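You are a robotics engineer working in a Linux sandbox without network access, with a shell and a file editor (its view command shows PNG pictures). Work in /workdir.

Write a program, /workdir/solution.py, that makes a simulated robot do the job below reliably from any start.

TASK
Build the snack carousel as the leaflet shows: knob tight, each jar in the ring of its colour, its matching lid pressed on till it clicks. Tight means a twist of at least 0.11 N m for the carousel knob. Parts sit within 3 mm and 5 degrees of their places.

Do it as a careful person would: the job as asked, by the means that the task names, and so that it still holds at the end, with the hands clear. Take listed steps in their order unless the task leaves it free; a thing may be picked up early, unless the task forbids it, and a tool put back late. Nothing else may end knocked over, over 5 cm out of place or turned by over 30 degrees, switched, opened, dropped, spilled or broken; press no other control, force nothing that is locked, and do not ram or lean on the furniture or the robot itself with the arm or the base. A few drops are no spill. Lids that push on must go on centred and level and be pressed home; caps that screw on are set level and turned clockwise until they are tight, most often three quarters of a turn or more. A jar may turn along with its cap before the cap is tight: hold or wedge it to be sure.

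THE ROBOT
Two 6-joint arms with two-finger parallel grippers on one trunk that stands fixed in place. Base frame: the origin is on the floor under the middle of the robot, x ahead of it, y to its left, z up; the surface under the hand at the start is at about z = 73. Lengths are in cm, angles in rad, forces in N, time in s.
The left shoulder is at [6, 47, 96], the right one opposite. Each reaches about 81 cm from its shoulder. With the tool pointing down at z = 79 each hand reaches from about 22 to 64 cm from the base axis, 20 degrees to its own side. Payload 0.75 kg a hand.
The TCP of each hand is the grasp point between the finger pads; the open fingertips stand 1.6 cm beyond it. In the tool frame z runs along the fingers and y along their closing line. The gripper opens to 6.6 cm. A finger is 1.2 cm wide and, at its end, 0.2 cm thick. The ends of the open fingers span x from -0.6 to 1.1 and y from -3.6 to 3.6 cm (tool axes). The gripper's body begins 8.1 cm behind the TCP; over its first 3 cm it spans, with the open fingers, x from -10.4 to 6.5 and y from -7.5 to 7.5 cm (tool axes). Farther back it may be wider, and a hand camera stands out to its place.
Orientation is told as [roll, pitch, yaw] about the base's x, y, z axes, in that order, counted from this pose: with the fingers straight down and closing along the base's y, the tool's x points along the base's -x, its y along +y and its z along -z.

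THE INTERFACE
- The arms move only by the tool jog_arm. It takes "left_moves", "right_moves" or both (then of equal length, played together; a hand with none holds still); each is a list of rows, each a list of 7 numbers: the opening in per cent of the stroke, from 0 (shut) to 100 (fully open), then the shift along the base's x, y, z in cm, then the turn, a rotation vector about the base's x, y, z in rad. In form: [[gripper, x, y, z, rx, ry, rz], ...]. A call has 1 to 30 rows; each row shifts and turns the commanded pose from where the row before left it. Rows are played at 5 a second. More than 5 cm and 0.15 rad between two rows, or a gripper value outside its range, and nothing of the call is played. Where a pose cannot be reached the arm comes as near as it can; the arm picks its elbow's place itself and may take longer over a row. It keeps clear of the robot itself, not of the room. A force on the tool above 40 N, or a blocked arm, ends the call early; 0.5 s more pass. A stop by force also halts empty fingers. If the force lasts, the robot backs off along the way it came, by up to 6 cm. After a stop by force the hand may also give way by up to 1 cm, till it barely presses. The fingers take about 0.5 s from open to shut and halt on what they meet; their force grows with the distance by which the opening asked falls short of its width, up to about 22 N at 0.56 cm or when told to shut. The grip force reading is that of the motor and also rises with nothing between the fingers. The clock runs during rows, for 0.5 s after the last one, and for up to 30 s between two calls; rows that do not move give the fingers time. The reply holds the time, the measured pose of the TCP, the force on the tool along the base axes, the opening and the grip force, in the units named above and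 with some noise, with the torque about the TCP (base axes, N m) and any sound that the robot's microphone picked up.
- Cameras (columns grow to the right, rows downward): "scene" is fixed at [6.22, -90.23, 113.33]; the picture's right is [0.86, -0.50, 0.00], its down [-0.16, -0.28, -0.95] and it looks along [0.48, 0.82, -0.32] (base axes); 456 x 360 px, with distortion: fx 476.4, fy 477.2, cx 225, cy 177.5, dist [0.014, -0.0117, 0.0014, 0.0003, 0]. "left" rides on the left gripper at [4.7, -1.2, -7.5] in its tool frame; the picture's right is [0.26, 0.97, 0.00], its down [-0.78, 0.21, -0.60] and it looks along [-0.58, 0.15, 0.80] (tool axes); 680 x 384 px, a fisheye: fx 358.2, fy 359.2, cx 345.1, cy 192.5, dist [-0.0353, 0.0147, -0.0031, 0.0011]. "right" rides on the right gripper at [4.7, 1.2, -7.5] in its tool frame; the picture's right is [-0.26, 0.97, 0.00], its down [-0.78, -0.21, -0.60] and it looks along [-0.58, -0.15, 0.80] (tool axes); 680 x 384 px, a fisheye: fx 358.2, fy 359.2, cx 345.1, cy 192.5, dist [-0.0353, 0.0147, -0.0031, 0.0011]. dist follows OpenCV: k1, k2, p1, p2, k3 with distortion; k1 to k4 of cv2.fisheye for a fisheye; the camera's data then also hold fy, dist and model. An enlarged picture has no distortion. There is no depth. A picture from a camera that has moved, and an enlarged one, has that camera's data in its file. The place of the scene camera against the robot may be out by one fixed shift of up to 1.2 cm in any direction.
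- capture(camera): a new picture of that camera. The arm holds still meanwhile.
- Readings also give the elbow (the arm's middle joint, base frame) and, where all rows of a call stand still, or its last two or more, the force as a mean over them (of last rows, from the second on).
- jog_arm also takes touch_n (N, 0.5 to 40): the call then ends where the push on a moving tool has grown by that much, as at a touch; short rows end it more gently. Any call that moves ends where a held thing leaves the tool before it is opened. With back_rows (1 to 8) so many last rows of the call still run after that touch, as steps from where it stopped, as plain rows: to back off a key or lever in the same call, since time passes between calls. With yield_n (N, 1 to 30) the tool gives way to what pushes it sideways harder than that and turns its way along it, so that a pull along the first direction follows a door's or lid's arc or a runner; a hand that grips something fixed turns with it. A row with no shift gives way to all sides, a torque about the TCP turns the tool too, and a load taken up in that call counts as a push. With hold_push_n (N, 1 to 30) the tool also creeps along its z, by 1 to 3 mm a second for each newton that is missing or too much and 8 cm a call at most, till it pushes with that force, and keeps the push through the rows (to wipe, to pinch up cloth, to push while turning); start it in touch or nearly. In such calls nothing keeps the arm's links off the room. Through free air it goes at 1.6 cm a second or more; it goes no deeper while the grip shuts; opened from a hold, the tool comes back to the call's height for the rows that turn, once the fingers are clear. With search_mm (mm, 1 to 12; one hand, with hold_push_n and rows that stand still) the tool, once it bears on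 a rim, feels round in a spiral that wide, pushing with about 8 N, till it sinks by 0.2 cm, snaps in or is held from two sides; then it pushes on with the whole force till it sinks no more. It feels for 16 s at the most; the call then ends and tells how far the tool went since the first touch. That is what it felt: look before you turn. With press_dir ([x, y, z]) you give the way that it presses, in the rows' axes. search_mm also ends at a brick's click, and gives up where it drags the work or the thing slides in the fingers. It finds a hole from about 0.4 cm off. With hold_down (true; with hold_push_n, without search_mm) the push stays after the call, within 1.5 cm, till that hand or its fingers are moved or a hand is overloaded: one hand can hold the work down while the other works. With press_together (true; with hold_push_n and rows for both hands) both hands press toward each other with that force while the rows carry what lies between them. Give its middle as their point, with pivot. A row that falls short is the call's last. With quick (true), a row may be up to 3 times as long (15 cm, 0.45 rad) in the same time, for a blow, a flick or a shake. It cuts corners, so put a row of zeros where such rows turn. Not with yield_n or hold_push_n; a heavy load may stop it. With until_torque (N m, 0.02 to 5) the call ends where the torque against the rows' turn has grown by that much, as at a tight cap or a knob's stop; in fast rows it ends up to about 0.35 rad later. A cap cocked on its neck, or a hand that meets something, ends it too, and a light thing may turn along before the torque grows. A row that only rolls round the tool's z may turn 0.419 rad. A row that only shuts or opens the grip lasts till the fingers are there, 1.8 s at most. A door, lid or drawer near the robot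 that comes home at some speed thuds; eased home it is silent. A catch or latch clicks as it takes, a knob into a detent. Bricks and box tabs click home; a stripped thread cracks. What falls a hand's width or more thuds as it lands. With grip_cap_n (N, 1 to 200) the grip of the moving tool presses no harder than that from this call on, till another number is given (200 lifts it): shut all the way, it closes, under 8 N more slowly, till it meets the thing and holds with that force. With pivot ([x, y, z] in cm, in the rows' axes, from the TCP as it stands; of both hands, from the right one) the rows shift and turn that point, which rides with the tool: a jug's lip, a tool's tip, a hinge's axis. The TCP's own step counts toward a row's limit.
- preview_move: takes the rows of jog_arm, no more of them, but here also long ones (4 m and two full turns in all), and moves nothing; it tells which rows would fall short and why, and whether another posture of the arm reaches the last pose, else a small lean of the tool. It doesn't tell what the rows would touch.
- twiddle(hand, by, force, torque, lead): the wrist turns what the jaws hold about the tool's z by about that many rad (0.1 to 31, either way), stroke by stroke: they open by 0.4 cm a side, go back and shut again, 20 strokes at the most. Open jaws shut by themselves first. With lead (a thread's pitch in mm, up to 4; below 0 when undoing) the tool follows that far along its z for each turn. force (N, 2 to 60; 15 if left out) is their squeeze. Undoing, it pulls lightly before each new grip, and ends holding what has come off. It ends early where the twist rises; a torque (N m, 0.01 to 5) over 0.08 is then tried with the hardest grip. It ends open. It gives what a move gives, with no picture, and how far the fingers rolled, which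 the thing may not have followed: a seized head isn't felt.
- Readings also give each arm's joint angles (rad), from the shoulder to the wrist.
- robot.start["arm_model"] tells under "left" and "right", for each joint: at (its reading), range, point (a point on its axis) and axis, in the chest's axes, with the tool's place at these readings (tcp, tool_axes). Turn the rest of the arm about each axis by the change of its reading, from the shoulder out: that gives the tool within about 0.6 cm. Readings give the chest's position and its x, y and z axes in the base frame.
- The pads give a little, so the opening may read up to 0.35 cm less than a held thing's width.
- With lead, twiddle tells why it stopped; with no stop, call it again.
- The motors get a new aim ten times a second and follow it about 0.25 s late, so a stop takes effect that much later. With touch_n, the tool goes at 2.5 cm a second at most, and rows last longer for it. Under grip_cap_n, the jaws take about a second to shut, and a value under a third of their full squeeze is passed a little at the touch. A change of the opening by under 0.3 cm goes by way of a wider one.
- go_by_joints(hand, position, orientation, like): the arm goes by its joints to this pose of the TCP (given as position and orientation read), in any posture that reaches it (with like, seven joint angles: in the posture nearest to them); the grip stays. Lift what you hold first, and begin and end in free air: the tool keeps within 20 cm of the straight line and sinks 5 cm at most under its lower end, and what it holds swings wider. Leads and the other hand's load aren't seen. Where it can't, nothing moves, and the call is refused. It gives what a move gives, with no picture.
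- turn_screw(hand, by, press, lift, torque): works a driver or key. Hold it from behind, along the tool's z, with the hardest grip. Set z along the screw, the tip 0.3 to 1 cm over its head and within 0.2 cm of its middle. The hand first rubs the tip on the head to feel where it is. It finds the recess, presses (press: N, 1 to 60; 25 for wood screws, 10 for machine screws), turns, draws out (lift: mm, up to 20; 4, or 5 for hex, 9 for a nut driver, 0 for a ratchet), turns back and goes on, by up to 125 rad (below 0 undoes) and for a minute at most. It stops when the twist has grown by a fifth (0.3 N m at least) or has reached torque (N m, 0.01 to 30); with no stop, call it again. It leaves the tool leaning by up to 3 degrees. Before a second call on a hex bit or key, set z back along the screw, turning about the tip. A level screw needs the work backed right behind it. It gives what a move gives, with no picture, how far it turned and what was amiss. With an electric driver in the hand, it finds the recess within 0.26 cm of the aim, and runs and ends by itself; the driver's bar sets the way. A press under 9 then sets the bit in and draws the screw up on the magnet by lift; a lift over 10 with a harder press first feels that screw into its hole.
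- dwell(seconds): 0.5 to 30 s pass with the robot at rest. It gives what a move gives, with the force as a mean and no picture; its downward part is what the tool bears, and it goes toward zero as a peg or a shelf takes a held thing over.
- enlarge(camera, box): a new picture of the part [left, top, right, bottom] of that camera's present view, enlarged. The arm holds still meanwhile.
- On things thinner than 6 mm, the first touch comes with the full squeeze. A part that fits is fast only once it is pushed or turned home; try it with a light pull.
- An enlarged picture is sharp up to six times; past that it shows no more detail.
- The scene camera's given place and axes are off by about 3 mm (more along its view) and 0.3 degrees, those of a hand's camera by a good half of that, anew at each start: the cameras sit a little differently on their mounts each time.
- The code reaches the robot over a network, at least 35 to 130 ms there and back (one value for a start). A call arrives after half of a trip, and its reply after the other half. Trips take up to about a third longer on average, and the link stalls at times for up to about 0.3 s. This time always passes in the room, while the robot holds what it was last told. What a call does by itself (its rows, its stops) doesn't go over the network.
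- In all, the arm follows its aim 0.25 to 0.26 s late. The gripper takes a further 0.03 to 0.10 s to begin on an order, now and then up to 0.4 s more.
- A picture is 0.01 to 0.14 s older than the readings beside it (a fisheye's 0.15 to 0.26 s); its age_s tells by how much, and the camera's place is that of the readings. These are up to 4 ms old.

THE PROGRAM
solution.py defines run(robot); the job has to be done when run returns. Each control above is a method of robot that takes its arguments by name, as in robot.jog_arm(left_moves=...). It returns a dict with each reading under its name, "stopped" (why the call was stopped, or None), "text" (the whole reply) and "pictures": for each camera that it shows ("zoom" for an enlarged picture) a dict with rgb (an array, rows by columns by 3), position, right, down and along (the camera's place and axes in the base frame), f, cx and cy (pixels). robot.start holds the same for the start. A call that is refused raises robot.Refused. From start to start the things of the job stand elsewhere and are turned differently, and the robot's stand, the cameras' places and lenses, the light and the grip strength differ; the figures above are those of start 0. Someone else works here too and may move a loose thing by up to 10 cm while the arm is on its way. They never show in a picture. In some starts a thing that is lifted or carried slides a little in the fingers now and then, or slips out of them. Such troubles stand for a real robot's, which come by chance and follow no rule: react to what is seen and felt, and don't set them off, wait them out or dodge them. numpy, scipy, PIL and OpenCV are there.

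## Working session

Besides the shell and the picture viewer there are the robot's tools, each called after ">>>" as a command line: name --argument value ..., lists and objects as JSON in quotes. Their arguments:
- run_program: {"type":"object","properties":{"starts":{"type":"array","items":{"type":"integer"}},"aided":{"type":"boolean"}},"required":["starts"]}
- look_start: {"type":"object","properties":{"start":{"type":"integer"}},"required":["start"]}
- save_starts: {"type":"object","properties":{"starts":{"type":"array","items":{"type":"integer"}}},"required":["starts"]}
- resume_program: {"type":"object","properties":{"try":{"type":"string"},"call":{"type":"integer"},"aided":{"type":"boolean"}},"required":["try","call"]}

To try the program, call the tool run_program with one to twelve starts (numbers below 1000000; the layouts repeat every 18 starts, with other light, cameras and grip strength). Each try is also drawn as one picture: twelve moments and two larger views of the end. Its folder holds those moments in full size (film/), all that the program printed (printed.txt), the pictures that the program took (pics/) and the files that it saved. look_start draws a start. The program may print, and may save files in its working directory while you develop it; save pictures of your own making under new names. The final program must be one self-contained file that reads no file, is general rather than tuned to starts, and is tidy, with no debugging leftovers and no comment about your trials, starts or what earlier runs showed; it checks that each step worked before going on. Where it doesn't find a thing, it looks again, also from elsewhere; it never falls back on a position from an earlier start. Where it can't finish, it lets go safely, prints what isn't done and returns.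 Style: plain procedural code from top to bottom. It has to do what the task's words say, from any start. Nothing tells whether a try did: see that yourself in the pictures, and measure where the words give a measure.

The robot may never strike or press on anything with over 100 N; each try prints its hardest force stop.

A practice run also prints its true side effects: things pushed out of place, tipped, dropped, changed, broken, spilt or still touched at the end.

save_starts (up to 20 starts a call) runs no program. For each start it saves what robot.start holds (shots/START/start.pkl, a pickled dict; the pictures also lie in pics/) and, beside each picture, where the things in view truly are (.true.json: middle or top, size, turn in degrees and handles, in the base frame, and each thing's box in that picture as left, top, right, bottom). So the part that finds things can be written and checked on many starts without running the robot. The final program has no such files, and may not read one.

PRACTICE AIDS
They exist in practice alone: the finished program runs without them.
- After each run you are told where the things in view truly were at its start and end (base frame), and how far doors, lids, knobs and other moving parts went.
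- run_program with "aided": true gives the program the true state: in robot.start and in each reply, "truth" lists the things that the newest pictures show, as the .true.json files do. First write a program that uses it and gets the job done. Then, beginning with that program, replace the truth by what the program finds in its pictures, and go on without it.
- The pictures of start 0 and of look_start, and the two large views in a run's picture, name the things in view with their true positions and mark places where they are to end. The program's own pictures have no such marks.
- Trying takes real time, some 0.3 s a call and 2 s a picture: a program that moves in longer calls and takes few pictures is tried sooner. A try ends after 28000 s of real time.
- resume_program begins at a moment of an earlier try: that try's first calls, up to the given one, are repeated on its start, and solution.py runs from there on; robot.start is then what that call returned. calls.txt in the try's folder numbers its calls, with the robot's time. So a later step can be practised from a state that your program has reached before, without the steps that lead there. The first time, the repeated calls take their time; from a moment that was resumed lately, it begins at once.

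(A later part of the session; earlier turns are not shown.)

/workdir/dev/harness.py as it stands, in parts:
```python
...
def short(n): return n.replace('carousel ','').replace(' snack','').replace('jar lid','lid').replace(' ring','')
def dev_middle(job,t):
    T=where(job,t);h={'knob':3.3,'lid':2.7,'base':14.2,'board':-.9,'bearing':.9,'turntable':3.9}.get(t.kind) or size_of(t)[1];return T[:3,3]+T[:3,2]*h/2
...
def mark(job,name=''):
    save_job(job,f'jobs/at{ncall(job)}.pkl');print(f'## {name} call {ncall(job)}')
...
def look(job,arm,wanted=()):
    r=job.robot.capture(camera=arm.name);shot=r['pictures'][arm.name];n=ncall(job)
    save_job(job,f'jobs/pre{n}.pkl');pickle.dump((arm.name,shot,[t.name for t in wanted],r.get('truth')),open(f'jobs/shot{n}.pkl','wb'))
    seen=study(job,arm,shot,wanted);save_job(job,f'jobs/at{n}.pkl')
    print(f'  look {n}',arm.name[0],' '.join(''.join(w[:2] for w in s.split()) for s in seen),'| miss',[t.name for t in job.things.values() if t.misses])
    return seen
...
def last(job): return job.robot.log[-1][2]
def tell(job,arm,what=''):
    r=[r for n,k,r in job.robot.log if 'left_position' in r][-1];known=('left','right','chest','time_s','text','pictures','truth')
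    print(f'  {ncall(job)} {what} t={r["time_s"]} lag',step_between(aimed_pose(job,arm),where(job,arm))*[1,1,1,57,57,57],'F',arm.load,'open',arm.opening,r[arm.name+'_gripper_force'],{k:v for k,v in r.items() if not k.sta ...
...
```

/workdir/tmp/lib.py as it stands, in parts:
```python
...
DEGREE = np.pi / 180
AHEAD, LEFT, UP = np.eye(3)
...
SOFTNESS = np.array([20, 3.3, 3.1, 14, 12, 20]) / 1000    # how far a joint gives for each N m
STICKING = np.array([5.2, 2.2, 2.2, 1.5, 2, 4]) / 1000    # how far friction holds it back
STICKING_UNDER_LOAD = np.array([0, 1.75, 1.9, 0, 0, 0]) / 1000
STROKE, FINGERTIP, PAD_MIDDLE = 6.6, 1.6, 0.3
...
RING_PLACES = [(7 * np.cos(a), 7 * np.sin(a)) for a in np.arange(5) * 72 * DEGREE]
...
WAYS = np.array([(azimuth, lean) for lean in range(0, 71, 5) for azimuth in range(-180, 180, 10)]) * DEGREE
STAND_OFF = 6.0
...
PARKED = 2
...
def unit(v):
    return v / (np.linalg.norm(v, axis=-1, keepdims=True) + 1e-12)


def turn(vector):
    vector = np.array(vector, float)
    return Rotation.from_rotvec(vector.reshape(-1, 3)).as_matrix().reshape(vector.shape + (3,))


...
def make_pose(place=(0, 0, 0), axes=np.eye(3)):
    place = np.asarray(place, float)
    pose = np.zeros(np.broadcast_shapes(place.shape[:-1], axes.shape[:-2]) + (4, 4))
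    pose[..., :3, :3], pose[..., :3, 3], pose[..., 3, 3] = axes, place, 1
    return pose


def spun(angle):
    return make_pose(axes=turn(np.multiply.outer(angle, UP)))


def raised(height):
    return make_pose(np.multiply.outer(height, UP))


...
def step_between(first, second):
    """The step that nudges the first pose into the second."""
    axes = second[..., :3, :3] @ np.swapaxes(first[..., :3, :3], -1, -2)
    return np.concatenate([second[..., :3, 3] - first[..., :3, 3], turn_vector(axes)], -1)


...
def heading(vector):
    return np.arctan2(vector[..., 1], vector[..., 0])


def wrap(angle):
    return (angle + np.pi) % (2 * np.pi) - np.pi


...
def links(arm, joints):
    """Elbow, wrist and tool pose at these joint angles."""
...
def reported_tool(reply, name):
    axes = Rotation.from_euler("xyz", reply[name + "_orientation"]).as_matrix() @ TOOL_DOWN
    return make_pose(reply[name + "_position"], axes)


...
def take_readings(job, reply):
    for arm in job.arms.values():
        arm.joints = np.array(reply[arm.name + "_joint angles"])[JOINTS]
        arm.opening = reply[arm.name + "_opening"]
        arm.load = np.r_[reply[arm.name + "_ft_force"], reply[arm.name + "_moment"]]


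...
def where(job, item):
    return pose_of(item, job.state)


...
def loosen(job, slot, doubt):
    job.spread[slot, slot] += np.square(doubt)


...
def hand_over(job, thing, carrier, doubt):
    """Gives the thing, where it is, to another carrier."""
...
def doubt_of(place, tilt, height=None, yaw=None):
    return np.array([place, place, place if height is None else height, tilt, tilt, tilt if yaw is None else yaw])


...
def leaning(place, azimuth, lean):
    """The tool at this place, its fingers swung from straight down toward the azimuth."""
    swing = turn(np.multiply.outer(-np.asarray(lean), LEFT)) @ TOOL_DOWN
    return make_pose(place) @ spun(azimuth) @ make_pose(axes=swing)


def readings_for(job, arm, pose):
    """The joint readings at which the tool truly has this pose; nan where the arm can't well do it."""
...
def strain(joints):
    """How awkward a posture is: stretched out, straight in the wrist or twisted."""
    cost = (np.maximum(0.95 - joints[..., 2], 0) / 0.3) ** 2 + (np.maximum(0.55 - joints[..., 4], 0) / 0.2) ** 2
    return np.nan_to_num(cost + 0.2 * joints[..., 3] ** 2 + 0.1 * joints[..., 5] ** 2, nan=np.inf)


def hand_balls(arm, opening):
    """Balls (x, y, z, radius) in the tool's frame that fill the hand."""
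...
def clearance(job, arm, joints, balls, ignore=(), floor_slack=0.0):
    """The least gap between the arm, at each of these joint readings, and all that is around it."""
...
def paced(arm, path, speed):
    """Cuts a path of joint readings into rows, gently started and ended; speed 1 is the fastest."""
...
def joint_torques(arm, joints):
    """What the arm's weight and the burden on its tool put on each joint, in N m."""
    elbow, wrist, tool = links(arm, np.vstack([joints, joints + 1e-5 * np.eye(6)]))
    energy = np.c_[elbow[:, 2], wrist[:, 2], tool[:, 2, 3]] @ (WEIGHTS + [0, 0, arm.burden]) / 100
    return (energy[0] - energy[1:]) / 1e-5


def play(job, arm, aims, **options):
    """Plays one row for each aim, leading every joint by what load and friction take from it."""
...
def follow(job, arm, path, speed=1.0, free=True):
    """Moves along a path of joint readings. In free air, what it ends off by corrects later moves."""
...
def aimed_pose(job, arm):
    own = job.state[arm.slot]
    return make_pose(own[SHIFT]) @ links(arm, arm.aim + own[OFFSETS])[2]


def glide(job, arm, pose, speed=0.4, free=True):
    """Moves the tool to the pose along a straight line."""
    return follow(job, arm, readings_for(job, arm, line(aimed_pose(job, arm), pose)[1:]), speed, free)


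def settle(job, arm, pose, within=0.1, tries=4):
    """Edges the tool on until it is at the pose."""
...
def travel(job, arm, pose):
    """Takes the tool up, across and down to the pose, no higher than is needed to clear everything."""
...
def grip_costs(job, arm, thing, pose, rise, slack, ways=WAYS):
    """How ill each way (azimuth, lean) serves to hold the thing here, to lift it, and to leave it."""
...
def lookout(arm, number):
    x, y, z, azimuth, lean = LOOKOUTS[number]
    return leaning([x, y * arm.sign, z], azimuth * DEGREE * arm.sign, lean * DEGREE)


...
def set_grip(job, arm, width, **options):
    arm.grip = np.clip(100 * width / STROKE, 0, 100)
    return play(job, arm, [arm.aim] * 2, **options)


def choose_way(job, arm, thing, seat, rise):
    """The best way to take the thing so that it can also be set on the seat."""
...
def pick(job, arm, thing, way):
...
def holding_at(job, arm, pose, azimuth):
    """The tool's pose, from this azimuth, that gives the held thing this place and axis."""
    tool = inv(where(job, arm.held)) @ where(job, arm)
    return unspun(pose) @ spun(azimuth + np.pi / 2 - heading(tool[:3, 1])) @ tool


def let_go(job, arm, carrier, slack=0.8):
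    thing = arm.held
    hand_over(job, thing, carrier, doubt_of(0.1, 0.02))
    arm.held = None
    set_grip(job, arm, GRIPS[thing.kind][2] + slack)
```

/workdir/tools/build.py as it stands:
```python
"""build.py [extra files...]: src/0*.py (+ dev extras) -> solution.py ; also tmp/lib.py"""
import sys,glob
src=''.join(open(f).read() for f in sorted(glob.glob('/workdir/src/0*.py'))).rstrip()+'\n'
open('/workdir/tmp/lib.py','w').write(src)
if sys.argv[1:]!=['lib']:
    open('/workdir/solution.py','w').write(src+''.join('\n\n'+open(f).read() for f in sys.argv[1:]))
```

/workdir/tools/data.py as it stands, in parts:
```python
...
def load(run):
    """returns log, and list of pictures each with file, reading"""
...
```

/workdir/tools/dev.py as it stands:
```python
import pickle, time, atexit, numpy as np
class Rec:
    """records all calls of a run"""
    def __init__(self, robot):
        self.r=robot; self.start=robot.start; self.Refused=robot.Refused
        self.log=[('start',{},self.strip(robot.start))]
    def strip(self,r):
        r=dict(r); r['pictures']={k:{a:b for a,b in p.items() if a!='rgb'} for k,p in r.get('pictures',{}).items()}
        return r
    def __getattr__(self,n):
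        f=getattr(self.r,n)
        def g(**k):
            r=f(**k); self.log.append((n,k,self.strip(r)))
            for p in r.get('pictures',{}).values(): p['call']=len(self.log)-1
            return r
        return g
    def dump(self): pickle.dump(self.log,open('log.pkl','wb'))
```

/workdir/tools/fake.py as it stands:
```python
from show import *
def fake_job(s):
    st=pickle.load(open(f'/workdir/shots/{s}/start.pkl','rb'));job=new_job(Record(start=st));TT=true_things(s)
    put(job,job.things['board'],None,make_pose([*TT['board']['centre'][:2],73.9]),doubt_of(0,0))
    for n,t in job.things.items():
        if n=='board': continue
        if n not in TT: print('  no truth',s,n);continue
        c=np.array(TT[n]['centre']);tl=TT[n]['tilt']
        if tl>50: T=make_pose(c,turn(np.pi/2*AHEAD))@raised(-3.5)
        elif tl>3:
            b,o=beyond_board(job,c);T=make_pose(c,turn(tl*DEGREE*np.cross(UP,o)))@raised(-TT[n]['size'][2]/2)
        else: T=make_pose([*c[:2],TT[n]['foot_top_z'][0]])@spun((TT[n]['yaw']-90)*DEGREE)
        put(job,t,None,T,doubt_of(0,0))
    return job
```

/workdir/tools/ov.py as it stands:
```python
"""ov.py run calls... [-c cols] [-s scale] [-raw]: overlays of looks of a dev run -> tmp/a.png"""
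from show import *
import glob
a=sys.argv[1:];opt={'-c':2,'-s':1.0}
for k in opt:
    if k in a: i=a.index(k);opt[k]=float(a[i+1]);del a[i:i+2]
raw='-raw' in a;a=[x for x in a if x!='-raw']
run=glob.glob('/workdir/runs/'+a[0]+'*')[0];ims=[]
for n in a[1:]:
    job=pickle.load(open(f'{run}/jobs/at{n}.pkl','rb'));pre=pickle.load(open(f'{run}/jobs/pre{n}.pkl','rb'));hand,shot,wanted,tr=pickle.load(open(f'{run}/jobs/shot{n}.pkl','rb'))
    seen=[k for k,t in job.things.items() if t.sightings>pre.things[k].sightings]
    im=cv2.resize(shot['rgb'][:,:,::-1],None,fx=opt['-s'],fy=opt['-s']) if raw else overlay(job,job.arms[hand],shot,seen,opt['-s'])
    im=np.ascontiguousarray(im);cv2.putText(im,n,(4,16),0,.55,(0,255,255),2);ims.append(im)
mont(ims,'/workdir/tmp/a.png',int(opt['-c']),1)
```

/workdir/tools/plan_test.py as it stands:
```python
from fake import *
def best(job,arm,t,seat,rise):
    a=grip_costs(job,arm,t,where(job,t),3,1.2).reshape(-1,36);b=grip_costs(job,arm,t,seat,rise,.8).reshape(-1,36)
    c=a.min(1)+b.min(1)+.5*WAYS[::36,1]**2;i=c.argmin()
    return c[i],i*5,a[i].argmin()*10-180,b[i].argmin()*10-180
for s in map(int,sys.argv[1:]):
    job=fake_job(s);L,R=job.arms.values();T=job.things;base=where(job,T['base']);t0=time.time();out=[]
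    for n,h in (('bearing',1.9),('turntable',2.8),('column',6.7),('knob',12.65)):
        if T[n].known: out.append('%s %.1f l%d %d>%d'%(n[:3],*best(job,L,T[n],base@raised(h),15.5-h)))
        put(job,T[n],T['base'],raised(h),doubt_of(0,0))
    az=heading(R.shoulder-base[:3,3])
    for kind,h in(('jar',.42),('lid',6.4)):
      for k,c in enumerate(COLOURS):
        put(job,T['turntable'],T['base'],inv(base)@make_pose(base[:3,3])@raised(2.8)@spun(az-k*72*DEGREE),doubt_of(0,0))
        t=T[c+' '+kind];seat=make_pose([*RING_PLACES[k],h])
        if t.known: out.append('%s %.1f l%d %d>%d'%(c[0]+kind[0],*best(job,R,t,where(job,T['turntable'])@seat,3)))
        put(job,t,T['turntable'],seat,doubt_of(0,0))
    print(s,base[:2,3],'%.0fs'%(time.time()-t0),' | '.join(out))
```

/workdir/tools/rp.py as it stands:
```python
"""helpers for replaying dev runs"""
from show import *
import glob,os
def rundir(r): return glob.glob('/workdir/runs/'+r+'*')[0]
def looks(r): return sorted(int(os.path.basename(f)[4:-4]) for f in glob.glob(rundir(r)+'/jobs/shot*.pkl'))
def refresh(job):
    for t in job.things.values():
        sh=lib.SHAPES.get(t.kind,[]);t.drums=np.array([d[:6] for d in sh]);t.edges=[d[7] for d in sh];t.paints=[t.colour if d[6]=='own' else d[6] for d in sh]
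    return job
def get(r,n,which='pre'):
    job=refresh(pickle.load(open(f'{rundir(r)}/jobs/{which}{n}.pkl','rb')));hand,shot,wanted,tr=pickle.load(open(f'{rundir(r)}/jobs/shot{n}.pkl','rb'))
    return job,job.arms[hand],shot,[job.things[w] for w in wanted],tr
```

View /workdir/tmp/a.png

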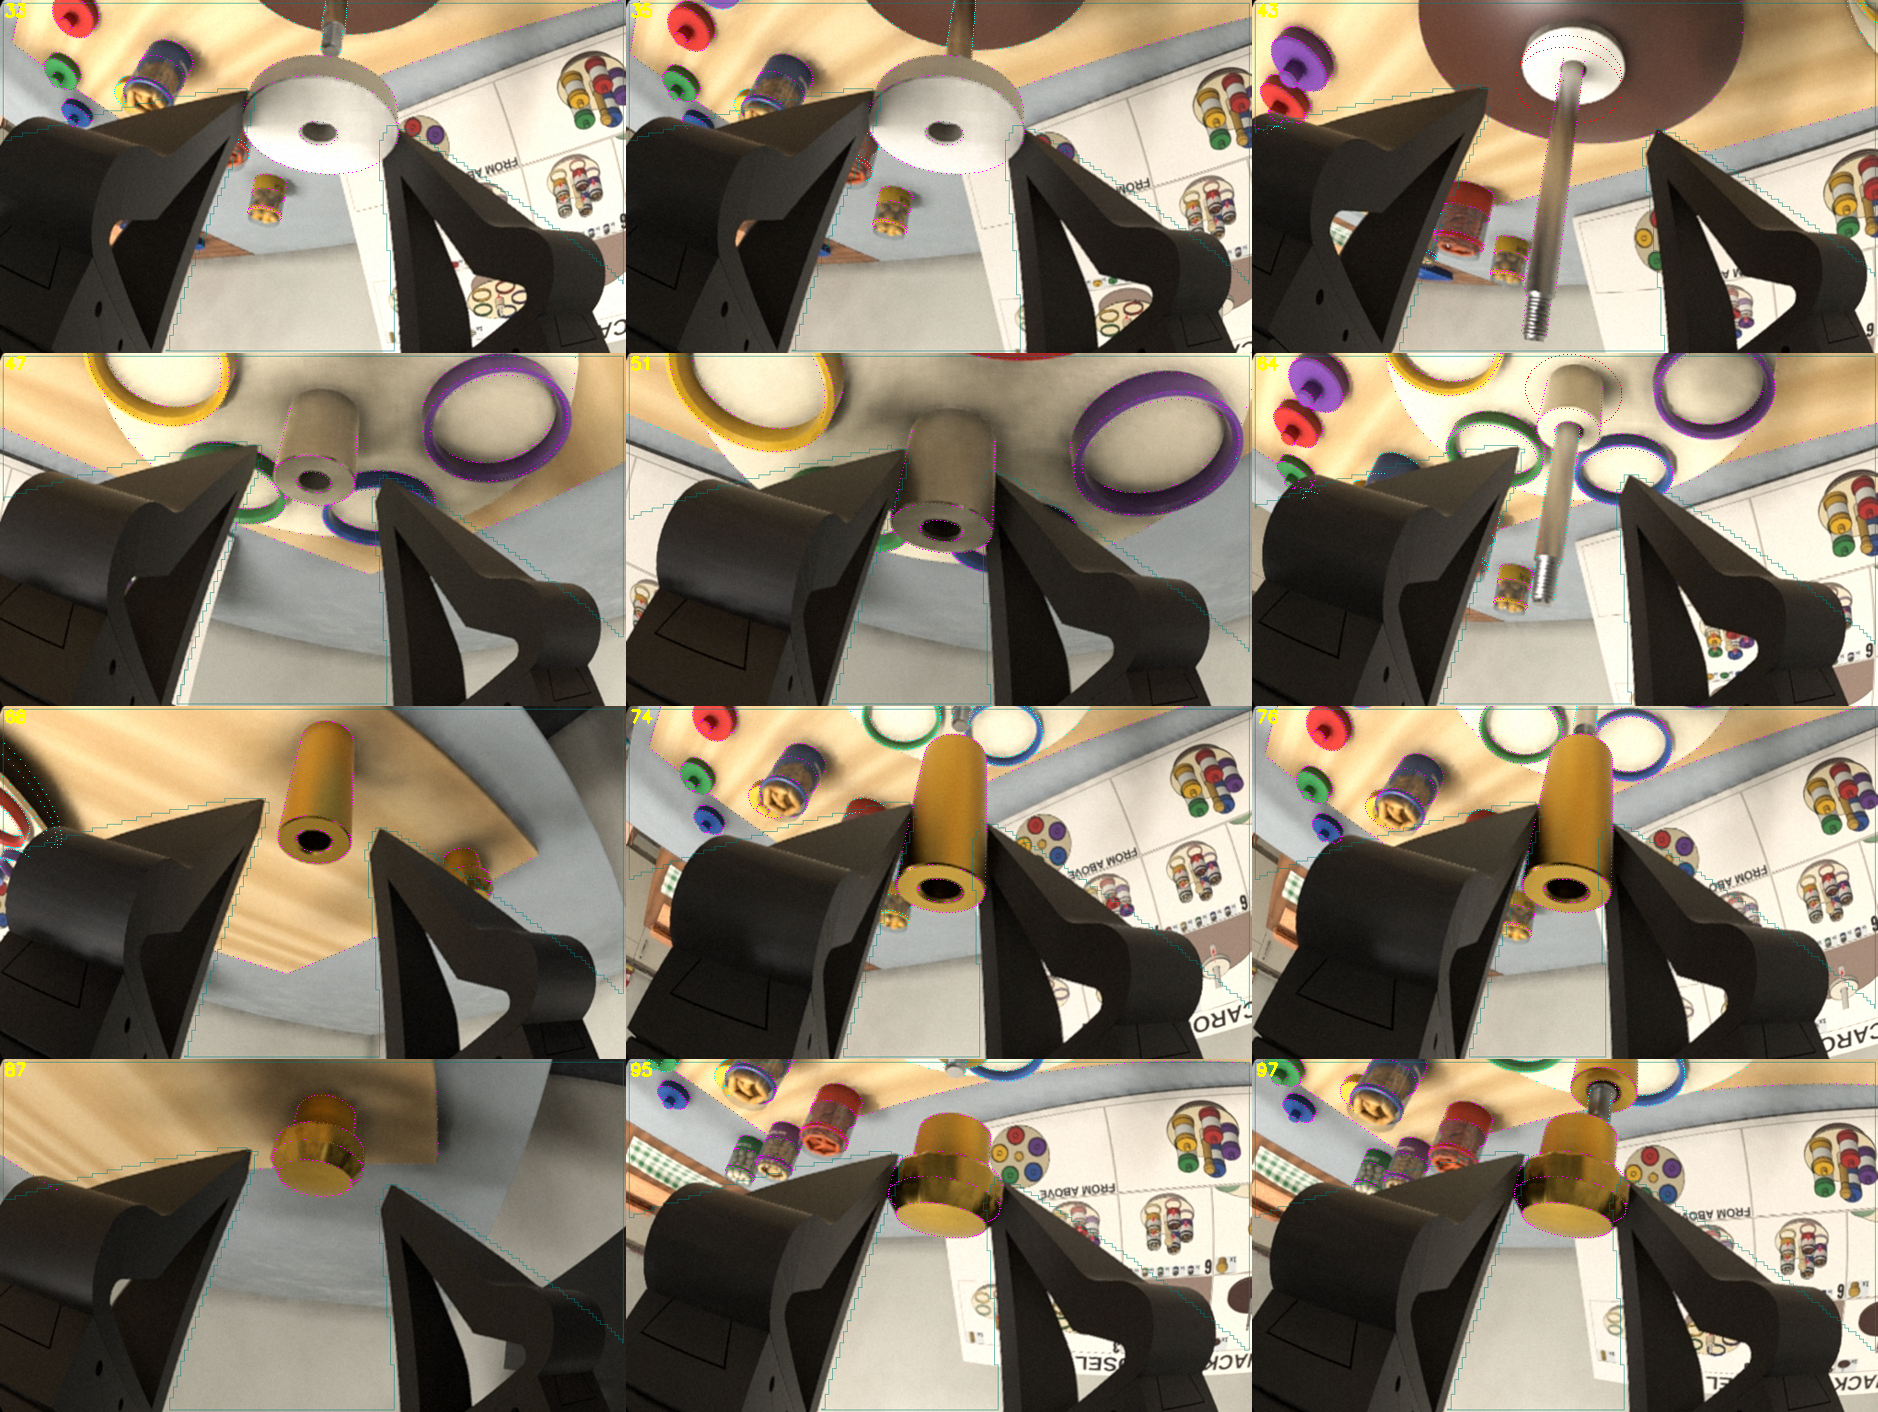

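```bash
cd /workdir && cat >> dev/harness.py <<'E'
def tru(job,*names):
    tr={short(t['name']):t for t in last(job).get('truth',[])};print('    truth',*[f"{n} {tr[n]['centre']} y{tr[n]['yaw']:.0f} t{tr[n]['tilt']}" for n in names if n in tr])
E
cat > dev/e3.py <<'E'
RESUME=('014_start0',98)
def main(job):
    L,R=job.arms.values();T=job.things;base=T['base'];t=T['knob']
    c=where(job,base)[:3,3]+[-.05,.05,0];at=lambda z:make_pose(c+z*UP)
    A=np.arange(60,-150,-5)*DEGREE;rel=inv(where(job,t))@where(job,L)
    pose=lambda z,a:at(z)@spun(a+np.pi/2-heading(rel[:3,1]))@rel
    q=readings_for(job,L,pose(14.5,A));ok=(strain(q)<2)&(clearance(job,L,q,hand_balls(L,4.2),['knob','base','column'])>1);A=A[ok];print(A[[0,-1]]/DEGREE)
    follow(job,L,readings_for(job,L,pose(15,np.linspace(heading(where(job,L)[:3,1])-np.pi/2,A[0],10))),.6)
    settle(job,L,pose(14.8,A[0]));tru(job,'knob','base')
    z=14.0
    glide(job,L,pose(z,A[0]),.1,False);tell(job,L,'down');tru(job,'knob','base')
    job.robot.capture(camera='scene')
    for k in range(4):
        for part in np.array_split(A,3):
            z-=.04
            follow(job,L,readings_for(job,L,pose(z,part)),.6,False);tell(job,L,f'a{part[-1]/DEGREE:.0f} z{z:.2f}');tru(job,'knob','base','turntable')
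        set_grip(job,L,4.2);tru(job,'knob');mark(job)
        follow(job,L,readings_for(job,L,pose(z,A[::-1])),1);set_grip(job,L,0);tell(job,L,'shut');tru(job,'knob','base');mark(job)
E
python3 tools/build.py dev/harness.py dev/e3.py
```

```text
(no output)
```

>>> resume_program --try "014_start0" --call 98 --aided true

```text
start 0: the program ran to its end; ended at 279 s after 29 calls; force stops 0; side effects: carousel knob is still touched; picture: runs/015_start0/film.png
truly, at the start (base frame, cm): carousel base middle [47.0, 0.0, 81.0], turned -90.0 degrees; bearing ring middle [28.8, -2.6, 74.3], turned 178.0 degrees; carousel turntable middle [48.0, 24.5, 75.8], turned -65.0 degrees; carousel column middle [29.5, 22.6, 76.9], turned 38.0 degrees; red snack jar middle [56.7, -21.2, 77.4], turned -23.0 degrees; yellow snack jar middle [72.6, -31.0, 76.5], turned 151.0 degrees; green snack jar middle [58.0, -44.8, 76.5], turned -94.0 degrees; blue snack jar middle [46.5, -21.4, 77.4], turned 105.0 degrees; purple snack jar middle [58.4, -33.7, 77.4], turned -86.0 degrees; carousel knob middle [30.8, 34.0, 75.5], turned 76.0 degrees; red jar lid middle [34.5, -24.2, 75.2], turned 13.0 degrees; yellow jar lid middle [46.6, -29.8, 75.2], turned 112.0 degrees; green jar lid middle [36.2, -35.2, 75.2], turned -108.0 degrees; blue jar lid middle [41.3, -44.6, 74.3], turned 83.0 degrees; purple jar lid middle [35.0, -16.4, 75.2], turned 177.0 degrees; carousel board middle [43.5, 0.0, 73.4], turned -90.0 degrees
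truly, at the end (base frame, cm): carousel base middle [47.1, -0.1, 81.0], turned -90.0 degrees; bearing ring middle [47.1, -0.1, 76.2], turned -124.0 degrees; carousel turntable middle [47.1, -0.1, 78.7], turned -134.0 degrees; carousel column middle [47.1, -0.1, 83.6], turned -21.0 degrees; red snack jar middle [56.7, -21.2, 77.4], turned -23.0 degrees; yellow snack jar middle [72.6, -31.0, 76.5], turned 151.0 degrees; green snack jar middle [58.0, -44.8, 76.5], turned -94.0 degrees; blue snack jar middle [46.5, -21.4, 77.4], turned 105.0 degrees; purple snack jar middle [58.4, -33.7, 77.4], turned -87.0 degrees; carousel knob middle [47.1, -0.1, 88.9], turned -128.0 degrees; red jar lid middle [34.5, -24.2, 75.2], turned 13.0 degrees; yellow jar lid middle [46.6, -29.8, 75.2], turned 112.0 degrees; green jar lid middle [36.2, -35.2, 75.2], turned -108.0 degrees; blue jar lid middle [41.3, -44.6, 74.3], turned 83.0 degrees; purple jar lid middle [35.0, -16.4, 75.2], turned 177.0 degrees; carousel board middle [43.5, 0.0, 73.4], turned -90.0 degrees
t0 turntable [47.1, -0.1, 78.7] y-135 t2
  112 a-115 z13.76 t=229.8 lag [ 0.03 -0.02  0.17 -0.04  0.03  0.19] F [-13.8    9.1    0.3   -0.07  -0.14   0.11] open 3.27 21.9 {}
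    truth knob [47.1, -0.1, 89.0] y131 t0 base [47.1, -0.1, 81.0] y-90 t0 turntable [47.1, -0.1, 78.7] y-135 t2
    truth knob [47.1, -0.1, 89.0] y131 t0
##  call 113
  115 shut t=238.4 lag [ 0.04 -0.11  0.09 -0.28 -0.1  -0.07] F [-4.3   9.2   0.6  -0.07 -0.04 -0.14] open 3.23 22.2 {}
    truth knob [47.1, -0.1, 89.0] y131 t0 base [47.1, -0.1, 81.0] y-90 t0
##  call 115
  116 a-25 z13.72 t=242.0 lag [-0.03  0.03  0.11  0.15  0.31  0.11] F [ 4.6  -9.3   0.3   0.16  0.02  0.14] open 3.23 22.0 {}
    truth knob [47.1, -0.1, 89.0] y91 t0 base [47.1, -0.1, 81.0] y-90 t0 turntable [47.1, -0.1, 78.7] y-135 t2
  117 a-70 z13.68 t=246.2 lag [-0.09  0.04  0.05  0.18  0.03 -0.09] F [-9.1   8.4   1.6   0.07 -0.04  0.11] open 3.23 22.6 {}
    truth knob [47.1, -0.1, 89.0] y46 t0 base [47.1, -0.1, 81.0] y-90 t0 turntable [47.1, -0.1, 78.7] y-135 t2
  118 a-115 z13.64 t=250.1 lag [0.07 0.04 0.15 0.29 0.04 0.15] F [-12.9    8.8    0.    -0.15  -0.2    0.13] open 3.23 21.7 {}
    truth knob [47.1, -0.1, 89.0] y1 t0 base [47.1, -0.1, 81.0] y-90 t0 turntable [47.1, -0.1, 78.7] y-135 t2
    truth knob [47.1, -0.1, 89.0] y1 t0
##  call 119
  121 shut t=258.4 lag [ 0.05 -0.01 -0.03  0.15  0.04  0.62] F [-7.2  14.3  -0.3  -0.1  -0.08 -0.02] open 3.23 21.5 {}
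    truth knob [47.1, -0.1, 89.0] y2 t0 base [47.1, -0.1, 81.0] y-90 t0
##  call 121
  122 a-25 z13.60 t=262.1 lag [-0.08 -0.03  0.16 -0.04 -0.06 -0.04] F [ 5.6  -9.5  -0.3   0.1  -0.07  0.11] open 3.23 21.9 {}
    truth knob [47.1, -0.1, 89.0] y-39 t0 base [47.1, -0.1, 81.0] y-90 t0 turntable [47.1, -0.1, 78.7] y-135 t2
  123 a-70 z13.56 t=266.4 lag [-0.1  -0.01  0.09  0.33  0.07  0.13] F [-9.2   7.8   1.1  -0.02 -0.19  0.1 ] open 3.23 21.8 {}
    truth knob [47.1, -0.1, 89.0] y-83 t0 base [47.1, -0.1, 81.0] y-90 t0 turntable [47.1, -0.1, 78.7] y-135 t2
  124 a-115 z13.52 t=270.2 lag [ 0.08  0.01  0.11  0.09 -0.04  0.38] F [-11.5    8.3    0.2   -0.04  -0.18   0.13] open 3.23 21.7 {}
    truth knob [47.1, -0.1, 88.9] y-128 t0 base [47.1, -0.1, 81.0] y-90 t0 turntable [47.1, -0.1, 78.7] y-134 t2
    truth knob [47.1, -0.1, 88.9] y-128 t0
##  call 125
  127 shut t=278.5 lag [ 0.   -0.23  0.   -0.23 -0.15  0.05] F [-0.4   1.4   0.8   0.08  0.07 -0.01] open 3.23 22.1 {}
    truth knob [47.1, -0.1, 88.9] y-128 t0 base [47.1, -0.1, 81.0] y-90 t0
##  call 127
```

```bash
cd /workdir && head -24 runs/015_start0/printed.txt | cut -c1-190; head -3 runs/015_start0/calls.txt; tail -3 runs/015_start0/calls.txt; ls runs/015_start0/pics
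```

```text
[  15. -115.]
    truth knob [47.1, 0.1, 89.9] y30 t1 base [47.1, -0.1, 81.0] y-90 t0
  102 down t=197.3 lag [-0.08 -0.07  0.   -0.25  0.02 -0.03] F [ 0.7  -1.6   2.3   0.05  0.1   0.02] open 3.23 21.9 {}
    truth knob [47.1, 0.0, 89.2] y30 t0 base [47.1, -0.1, 81.0] y-90 t0
  104 a-25 z13.96 t=201.1 lag [-0.1   0.08 -0.05  0.18  0.35  0.01] F [ 5.3  -9.8  -3.6   0.12 -0.07  0.13] open 3.23 22.3 {}
    truth knob [47.1, -0.1, 89.1] y-10 t0 base [47.1, -0.1, 81.0] y-90 t0 turntable [47.1, -0.1, 78.7] y-135 t2
  105 a-70 z13.92 t=205.3 lag [-0.09  0.12 -0.13  0.54  0.41 -0.28] F [-12.    11.1    0.6    0.11  -0.27   0.08] open 3.23 21.9 {}
    truth knob [47.1, -0.1, 89.1] y-55 t0 base [47.1, -0.1, 81.0] y-90 t0 turntable [47.1, -0.1, 78.7] y-135 t2
  106 a-115 z13.88 t=209.2 lag [ 0.09  0.08 -0.05  0.15  0.    0.2 ] F [-7.7   5.3  -0.8   0.21 -0.02  0.11] open 3.23 21.8 {}
    truth knob [47.1, -0.1, 89.1] y-100 t0 base [47.1, -0.1, 81.0] y-90 t0 turntable [47.1, -0.1, 78.7] y-135 t2
    truth knob [47.1, -0.1, 89.1] y-100 t0
##  call 107
  109 shut t=218.0 lag [-0.01 -0.12  0.01  0.07 -0.13  0.16] F [-7.4  13.5   0.4  -0.08 -0.03 -0.03] open 3.27 22.3 {}
    truth knob [47.1, -0.1, 89.1] y-99 t0 base [47.1, -0.1, 81.0] y-90 t0
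##  call 109
  110 a-25 z13.84 t=221.7 lag [ 0.   -0.04  0.17  0.01  0.12 -0.07] F [ 6.1  -9.5   0.4   0.2  -0.01  0.13] open 3.27 22.1 {}
    truth knob [47.1, -0.1, 89.1] y-140 t0 base [47.1, -0.1, 81.0] y-90 t0 turntable [47.1, -0.1, 78.7] y-135 t2
  111 a-70 z13.80 t=225.9 lag [ 0.01 -0.    0.06  0.28  0.08  0.11] F [-10.3    8.1    0.6    0.    -0.25   0.08] open 3.27 21.7 {}
    truth knob [47.1, -0.1, 89.0] y176 t0 base [47.1, -0.1, 81.0] y-90 t0 turntable [47.1, -0.1, 78.7] y-135 t2
  112 a-115 z13.76 t=229.8 lag [ 0.03 -0.02  0.17 -0.04  0.03  0.19] F [-13.8    9.1    0.3   -0.07  -0.14   0.11] open 3.27 21.9 {}
    truth knob [47.1, -0.1, 89.0] y131 t0 base [47.1, -0.1, 81.0] y-90 t0 turntable [47.1, -0.1, 78.7] y-135 t2
    truth knob [47.1, -0.1, 89.0] y131 t0
##  call 113
  115 shut t=238.4 lag [ 0.04 -0.11  0.09 -0.28 -0.1  -0.07] F [-4.3   9.2   0.6  -0.07 -0.04 -0.14] open 3.23 22.2 {}
1 3.6 s jog_arm
2 5.8 s jog_arm
3 5.9 s capture
125 271.4 s jog_arm
126 277.4 s jog_arm
127 278.5 s jog_arm
130_scene.json
130_scene.png
```

```bash
cd /workdir && cat > dev/e3.py <<'E'
RESUME=('015_start0',127)
def tz(job,n): return [t for t in last(job)['truth'] if short(t['name'])==n][0]
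def main(job):
    L,R=job.arms.values();T=job.things;base=T['base'];t=T['knob']
    c=where(job,base)[:3,3]+[-.05,.05,0];at=lambda z:make_pose(c+z*UP)
    A=np.arange(15,-116,-5)*DEGREE;rel=inv(where(job,t))@where(job,L)
    pose=lambda z,a:at(z)@spun(a+np.pi/2-heading(rel[:3,1]))@rel
    z=13.6;zt=88.9
    for k in range(22):
        for part in np.array_split(A,1 if zt>88.35 else 5):
            z-=.045*len(part)/len(A)
            follow(job,L,readings_for(job,L,pose(z,part)),1.3,False);tell(job,L,f'a{part[-1]/DEGREE:.0f} z{z:.2f}');tru(job,'knob','base','turntable');mark(job)
            if L.load[5]>.33 or abs(tz(job,'base')['yaw']+90)>8: return
        zt=tz(job,'knob')['centre'][2]
        set_grip(job,L,4.2)
        follow(job,L,readings_for(job,L,pose(z,A[::-1])),1.3);set_grip(job,L,0);mark(job)
E
python3 tools/build.py dev/harness.py dev/e3.py
```

```text
(no output)
```

>>> resume_program --try "015_start0" --call 127 --aided true

```text
start 0: the program ran to its end; ended at 429 s after 49 calls; force stops 0; side effects: carousel knob is still touched; picture: runs/016_start0/film.png
truly, at the start (base frame, cm): carousel base middle [47.0, 0.0, 81.0], turned -90.0 degrees; bearing ring middle [28.8, -2.6, 74.3], turned 178.0 degrees; carousel turntable middle [48.0, 24.5, 75.8], turned -65.0 degrees; carousel column middle [29.5, 22.6, 76.9], turned 38.0 degrees; red snack jar middle [56.7, -21.2, 77.4], turned -23.0 degrees; yellow snack jar middle [72.6, -31.0, 76.5], turned 151.0 degrees; green snack jar middle [58.0, -44.8, 76.5], turned -94.0 degrees; blue snack jar middle [46.5, -21.4, 77.4], turned 105.0 degrees; purple snack jar middle [58.4, -33.7, 77.4], turned -86.0 degrees; carousel knob middle [30.8, 34.0, 75.5], turned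 76.0 degrees; red jar lid middle [34.5, -24.2, 75.2], turned 13.0 degrees; yellow jar lid middle [46.6, -29.8, 75.2], turned 112.0 degrees; green jar lid middle [36.2, -35.2, 75.2], turned -108.0 degrees; blue jar lid middle [41.3, -44.6, 74.3], turned 83.0 degrees; purple jar lid middle [35.0, -16.4, 75.2], turned 177.0 degrees; carousel board middle [43.5, 0.0, 73.4], turned -90.0 degrees
truly, at the end (base frame, cm): carousel base middle [47.0, -0.2, 81.0], turned -91.0 degrees; carousel turntable middle [47.0, -0.2, 78.7], turned -134.0 degrees; carousel column middle [47.0, -0.2, 83.6], turned -19.0 degrees; red snack jar middle [56.7, -21.2, 77.4], turned -23.0 degrees; yellow snack jar middle [72.6, -31.0, 76.5], turned 151.0 degrees; green snack jar middle [58.0, -44.8, 76.5], turned -94.0 degrees; blue snack jar middle [46.5, -21.4, 77.4], turned 105.0 degrees; purple snack jar middle [58.4, -33.7, 77.4], turned -87.0 degrees; carousel knob middle [47.0, -0.2, 88.4], turned 25.0 degrees; red jar lid middle [34.5, -24.2, 75.2], turned 13.0 degrees; yellow jar lid middle [46.6, -29.8, 75.2], turned 112.0 degrees; green jar lid middle [36.2, -35.2, 75.2], turned -108.0 degrees; blue jar lid middle [41.3, -44.6, 74.3], turned 83.0 degrees; purple jar lid middle [35.0, -16.4, 75.2], turned 177.0 degrees; carousel board middle [43.5, 0.0, 73.4], turned -90.0 degrees; carousel leaflet middle [75.0, 6.3, 86.3], turned -85.0 degrees
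1.0] y-90 t0 turntable [47.1, -0.2, 78.7] y-134 t2
##  call 140
##  call 143
  144 a-115 z13.38 t=331.9 lag [ 0.04 -0.14 -0.11  0.13 -0.06 -0.38] F [-12.3   10.    -0.2   -0.18  -0.12  -0.02] open 3.23 22.4 {}
    truth knob [47.1, -0.2, 88.7] y-61 t0 base [47.1, -0.2, 81.0] y-90 t0 turntable [47.1, -0.2, 78.7] y-134 t2
##  call 144
##  call 147
  148 a-115 z13.33 t=343.8 lag [ 0.04 -0.14 -0.03 -0.05 -0.15  0.12] F [-12.2    8.2    0.1   -0.15  -0.27   0.14] open 3.23 22.2 {}
    truth knob [47.1, -0.2, 88.7] y169 t0 base [47.1, -0.2, 81.0] y-90 t0 turntable [47.1, -0.2, 78.7] y-134 t2
##  call 148
##  call 151
  152 a-115 z13.29 t=356.4 lag [-0.02 -0.18 -0.14  0.17 -0.11  0.19] F [-11.8    8.9   -2.2   -0.01  -0.1    0.11] open 3.23 21.7 {}
    truth knob [47.1, -0.2, 88.6] y38 t0 base [47.1, -0.2, 81.0] y-90 t0 turntable [47.1, -0.2, 78.7] y-134 t2
##  call 152
##  call 155
  156 a-115 z13.24 t=368.1 lag [-0.07 -0.24 -0.04 -0.16 -0.17 -0.16] F [-12.4   10.1   -1.2   -0.09  -0.24   0.18] open 3.27 21.7 {}
    truth knob [47.1, -0.2, 88.6] y-92 t0 base [47.1, -0.2, 81.0] y-90 t0 turntable [47.1, -0.2, 78.7] y-134 t2
##  call 156
##  call 159
  160 a-115 z13.20 t=380.2 lag [-0.02 -0.22 -0.06  0.13 -0.06 -0.08] F [-12.9    8.7   -1.5   -0.09  -0.3    0.15] open 3.23 22.2 {}
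    truth knob [47.1, -0.2, 88.5] y139 t0 base [47.1, -0.2, 81.0] y-90 t0 turntable [47.1, -0.2, 78.7] y-134 t2
##  call 160
##  call 163
  164 a-115 z13.15 t=392.1 lag [-0.06 -0.21 -0.09  0.   -0.15 -0.16] F [-11.7    8.3   -0.4   -0.04  -0.11   0.13] open 3.23 22.2 {}
    truth knob [47.1, -0.2, 88.5] y9 t0 base [47.1, -0.2, 81.0] y-90 t0 turntable [47.1, -0.2, 78.7] y-134 t2
##  call 164
##  call 167
  168 a-115 z13.11 t=404.6 lag [ 0.07 -0.1  -0.06 -0.17 -0.03 -0.27] F [-11.8    9.3   -0.4   -0.04  -0.13   0.13] open 3.23 21.5 {}
    truth knob [47.1, -0.2, 88.4] y-121 t0 base [47.1, -0.2, 81.0] y-90 t0 turntable [47.1, -0.2, 78.7] y-133 t2
##  call 168
##  call 171
  172 a-115 z13.06 t=416.6 lag [-0.09 -0.2  -0.12 -0.06 -0.12  0.08] F [-11.2    7.6   -1.5    0.    -0.1    0.16] open 3.23 22.2 {}
    truth knob [47.1, -0.2, 88.4] y109 t0 base [47.1, -0.2, 81.0] y-90 t0 turntable [47.0, -0.2, 78.7] y-133 t2
##  call 172
##  call 175
  176 a-115 z13.02 t=429.3 lag [-0.13 -0.22 -0.07 -0.06  0.24  0.42] F [-11.4    8.    -0.1    0.04   0.01   0.4 ] open 3.23 21.7 {}
    truth knob [47.0, -0.2, 88.4] y25 t0 base [47.0, -0.2, 81.0] y-91 t0 turntable [47.0, -0.2, 78.7] y-134 t2
##  call 176
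```

```bash
cd /workdir
cat > dev/e3.py <<'E'
RESUME=('016_start0',171)
def main(job):
    L,R=job.arms.values();T=job.things;base=T['base'];t=T['knob']
    c=where(job,base)[:3,3]+[-.08,-.08,0];at=lambda z:make_pose(c+z*UP)
    A=np.arange(15,-116,-5)*DEGREE;rel=inv(where(job,t))@where(job,L)
    pose=lambda z,a:at(z)@spun(a+np.pi/2-heading(rel[:3,1]))@rel
    z=13.05
    for k in range(3):
        aims=paced(L,np.vstack([L.aim,readings_for(job,L,pose(z,A))]),1.2)
        r=play(job,L,aims,until_torque=.17);tell(job,L,'turn');tru(job,'knob','base','turntable')
        if r['stopped']:
            print([l for l in r['text'].split('\n') if not l.startswith(('left','right','chest'))],len(aims))
            before=reported_tool(r,'left')
            r=job.robot.jog_arm(left_moves=[[0,0,0,0,0,0,0]]*3);print('hold',step_between(before,reported_tool(r,'left'))*[1,1,1,57,57,57],r['left_moment'])
            r=job.robot.jog_arm(left_moves=[[65,0,0,0,0,0,0]]*3);print('open',step_between(before,reported_tool(r,'left'))*[1,1,1,57,57,57],r['left_moment'])
            take_readings(job,r);L.aim=L.joints;tq=joint_torques(L,L.aim);L.command=links(L,L.aim+L.sense*(STICKING+STICKING_UNDER_LOAD*np.abs(tq))-SOFTNESS*tq)[2]
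        set_grip(job,L,5)
        now=heading(where(job,L)[:3,1])-np.pi/2
        follow(job,L,readings_for(job,L,pose(z,np.linspace(now,A[0],20))),1.3,False);tell(job,L,'back');glide(job,L,pose(z,A[0]));settle(job,L,pose(z,A[0]))
        if k<2: set_grip(job,L,0)
    L.held=None;hand_over(job,t,base,doubt_of(.2,.02));glide(job,L,aimed_pose(job,L)@raised(-STAND_OFF));look(job,L)
    travel(job,L,lookout(L,PARKED));mark(job)
E
python3 tools/build.py dev/harness.py dev/e3.py
```

```text
(no output)
```

>>> resume_program --try "016_start0" --call 171 --aided true

```text
start 0: the program ran to its end; ended at 470 s after 29 calls; force stops 0; side effects: none; picture: runs/017_start0/film.png
truly, at the start (base frame, cm): carousel base middle [47.0, 0.0, 81.0], turned -90.0 degrees; bearing ring middle [28.8, -2.6, 74.3], turned 178.0 degrees; carousel turntable middle [48.0, 24.5, 75.8], turned -65.0 degrees; carousel column middle [29.5, 22.6, 76.9], turned 38.0 degrees; red snack jar middle [56.7, -21.2, 77.4], turned -23.0 degrees; yellow snack jar middle [72.6, -31.0, 76.5], turned 151.0 degrees; green snack jar middle [58.0, -44.8, 76.5], turned -94.0 degrees; blue snack jar middle [46.5, -21.4, 77.4], turned 105.0 degrees; purple snack jar middle [58.4, -33.7, 77.4], turned -86.0 degrees; carousel knob middle [30.8, 34.0, 75.5], turned 76.0 degrees; red jar lid middle [34.5, -24.2, 75.2], turned 13.0 degrees; yellow jar lid middle [46.6, -29.8, 75.2], turned 112.0 degrees; green jar lid middle [36.2, -35.2, 75.2], turned -108.0 degrees; blue jar lid middle [41.3, -44.6, 74.3], turned 83.0 degrees; purple jar lid middle [35.0, -16.4, 75.2], turned 177.0 degrees; carousel board middle [43.5, 0.0, 73.4], turned -90.0 degrees
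truly, at the end (base frame, cm): carousel base middle [47.0, -0.2, 81.0], turned -92.0 degrees; carousel turntable middle [47.0, -0.2, 78.7], turned -134.0 degrees; carousel column middle [47.0, -0.2, 83.6], turned -20.0 degrees; red snack jar middle [56.7, -21.2, 77.4], turned -23.0 degrees; yellow snack jar middle [72.6, -31.0, 76.5], turned 151.0 degrees; green snack jar middle [58.0, -44.8, 76.5], turned -94.0 degrees; blue snack jar middle [46.5, -21.4, 77.4], turned 105.0 degrees; purple snack jar middle [58.4, -33.7, 77.4], turned -87.0 degrees; carousel knob middle [47.0, -0.2, 88.4], turned 25.0 degrees; red jar lid middle [34.5, -24.2, 75.2], turned 13.0 degrees; yellow jar lid middle [46.6, -29.8, 75.2], turned 112.0 degrees; green jar lid middle [36.2, -35.2, 75.2], turned -108.0 degrees; blue jar lid middle [41.3, -44.6, 74.3], turned 83.0 degrees; purple jar lid middle [35.0, -16.4, 75.2], turned 177.0 degrees
  172 turn t=417.2 lag [-0.08 -0.14 -0.08  0.2  -0.11 -0.06] F [-12.2   10.3   -0.4   -0.09  -0.22   0.1 ] open 3.23 22.1 {}
    truth knob [47.1, -0.2, 88.4] y108 t0 base [47.1, -0.2, 81.0] y-90 t0 turntable [47.1, -0.2, 78.7] y-133 t2
  174 back t=423.2 lag [ 0.07 -0.13 -0.08 -0.01  0.08 -0.34] F [-6.3  14.7   0.3  -0.02  0.04 -0.09] open 4.95 0.1 {}
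  181 turn t=438.4 lag [-0.53 -1.    0.48 -1.33 -0.43  0.28] F [-10.3    3.1    2.    -0.12  -0.15   0.53] open 2.9 22.3 {}
    truth knob [47.0, -0.2, 88.4] y24 t0 base [47.0, -0.2, 81.0] y-92 t0 turntable [47.0, -0.2, 78.7] y-134 t2
  183 back t=444.4 lag [-0.02 -0.   -0.34  0.29  0.13 -0.09] F [-7.8  13.6  -0.1  -0.04  0.07 -0.09] open 5.02 0.0 {}
  190 turn t=453.2 lag [  0.01  -0.01   0.67  -0.4    0.09 128.26] F [-6.7  11.4  -3.3  -0.16 -0.19 -0.29] open 3.23 21.7 {'stopped': 'stopped in row 3 (left hand): the torque grew by the amount asked; the commanded pose is now the measured one', 'stopped in row 3 (left hand)': 'the torque grew by the amount asked; the commanded pose is now the measured one'}
    truth knob [47.0, -0.2, 88.4] y25 t0 base [47.0, -0.2, 81.0] y-92 t0 turntable [47.0, -0.2, 78.7] y-134 t2
['time_s: 453.2', 'stopped in row 3 (left hand): the torque grew by the amount asked; the commanded pose is now the measured one'] 22
hold [ 0.   -0.01  0.01  0.    0.    0.11] [-0.14, -0.13, -0.27]
open [-0.01  0.07 -0.02 -0.12  0.09  0.73] [-0.09, -0.05, 0.04]
  194 back t=458.1 lag [ 0.07 -0.08  0.5  -0.45 -0.24 -0.18] F [-4.5   8.5  -0.9   0.05 -0.07 -0.08] open 5.05 0.1 {}
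  look 199 l bo yeja co kn | miss ['bearing']
##  call 200
```

```bash
cd /workdir
cat > dev/e4.py <<'E'
RESUME=('017_start0',200)
def main(job):
    L,R=job.arms.values();T=job.things;base=T['base'];tt=T['turntable']
    loosen(job,base.slot,doubt_of(.2,0,0));loosen(job,tt.slot,doubt_of(.03,.02,.03,.1))
    c=where(job,base)[:3,3];front=heading(R.shoulder-c)
    view=leaning(c+unit((R.shoulder-c)*[1,1,0])*17+[0,0,15],front+np.pi,5*DEGREE)
    travel(job,R,view);look(job,R);tru(job,'turntable','base')
    yaw=heading(where(job,tt)[:3,0]);n=yaw+np.arange(5)*72*DEGREE+36*DEGREE;a=n[np.abs(wrap(n-front-.4)).argmin()];print(yaw/DEGREE,a/DEGREE)
    o=where(job,tt)[:3,3]
    pose=lambda a,h:make_pose(o)@spun(a)@leaning([9.3,0,.42+h],np.pi,25*DEGREE)@make_pose([-.76,0,-FINGERTIP])
    R.grip=0;travel(job,R,pose(a,2));look(job,R)
    for h in(.5,0,-.4,-.8):
        glide(job,R,pose(a,h),.2,h>.2);tell(job,R,f'h{h}');tru(job,'turntable','base')
    follow(job,R,readings_for(job,R,pose(a-np.linspace(0,51,10)*DEGREE,-.8)),.6,False);tell(job,R,'swept');tru(job,'turntable','base')
    glide(job,R,pose(a-51*DEGREE,3));tru(job,'turntable','base');R.grip=100;travel(job,R,view);tru(job,'turntable','base')
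    tt.anchor=tt.anchor@spun(-51*DEGREE);loosen(job,tt.slot,doubt_of(.03,.03,.03,.2));look(job,R);print(heading(where(job,tt)[:3,0])/DEGREE+90);mark(job,'turned')
    for kind,h in(('jar',.42),('lid',7.42)):
        t=T['green '+kind];at=lambda z:where(job,tt)@make_pose([*RING_PLACES[2],h+z]) if kind=='jar' else where(job,T['green jar'])@raised(7+z)
        way=choose_way(job,R,t,at(0),3);print(way/DEGREE)
        pick(job,R,t,way);tell(job,R,'picked');tru(job,t.name);mark(job,'picked')
        ways=WAYS[np.isclose(WAYS[:,1],way[1])];az=ways[grip_costs(job,R,t,at(0),3,.8,ways).argmin(),0]
        travel(job,R,holding_at(job,R,at(3),az));loosen(job,t.slot,doubt_of(.05,.02));look(job,R)
        glide(job,R,holding_at(job,R,at(1.4),az));look(job,R);settle(job,R,holding_at(job,R,at(1.2),az));tell(job,R,'over');tru(job,t.name,'turntable');print(dev_middle(job,t)-where(job,base)[:3,3]);mark(job,'over')
        if kind=='lid': break
        for z in(.6,-.1):
            glide(job,R,holding_at(job,R,at(z),az),.12,False);tell(job,R,f'z{z}');tru(job,t.name,'turntable')
        let_go(job,R,tt);glide(job,R,aimed_pose(job,R)@raised(-STAND_OFF));loosen(job,tt.slot,doubt_of(.03,.02,.03,.03));look(job,R);tru(job,t.name,'turntable');travel(job,R,view);look(job,R);mark(job,'done')
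E
python3 tools/build.py dev/harness.py dev/e4.py
```

```text
(no output)
```

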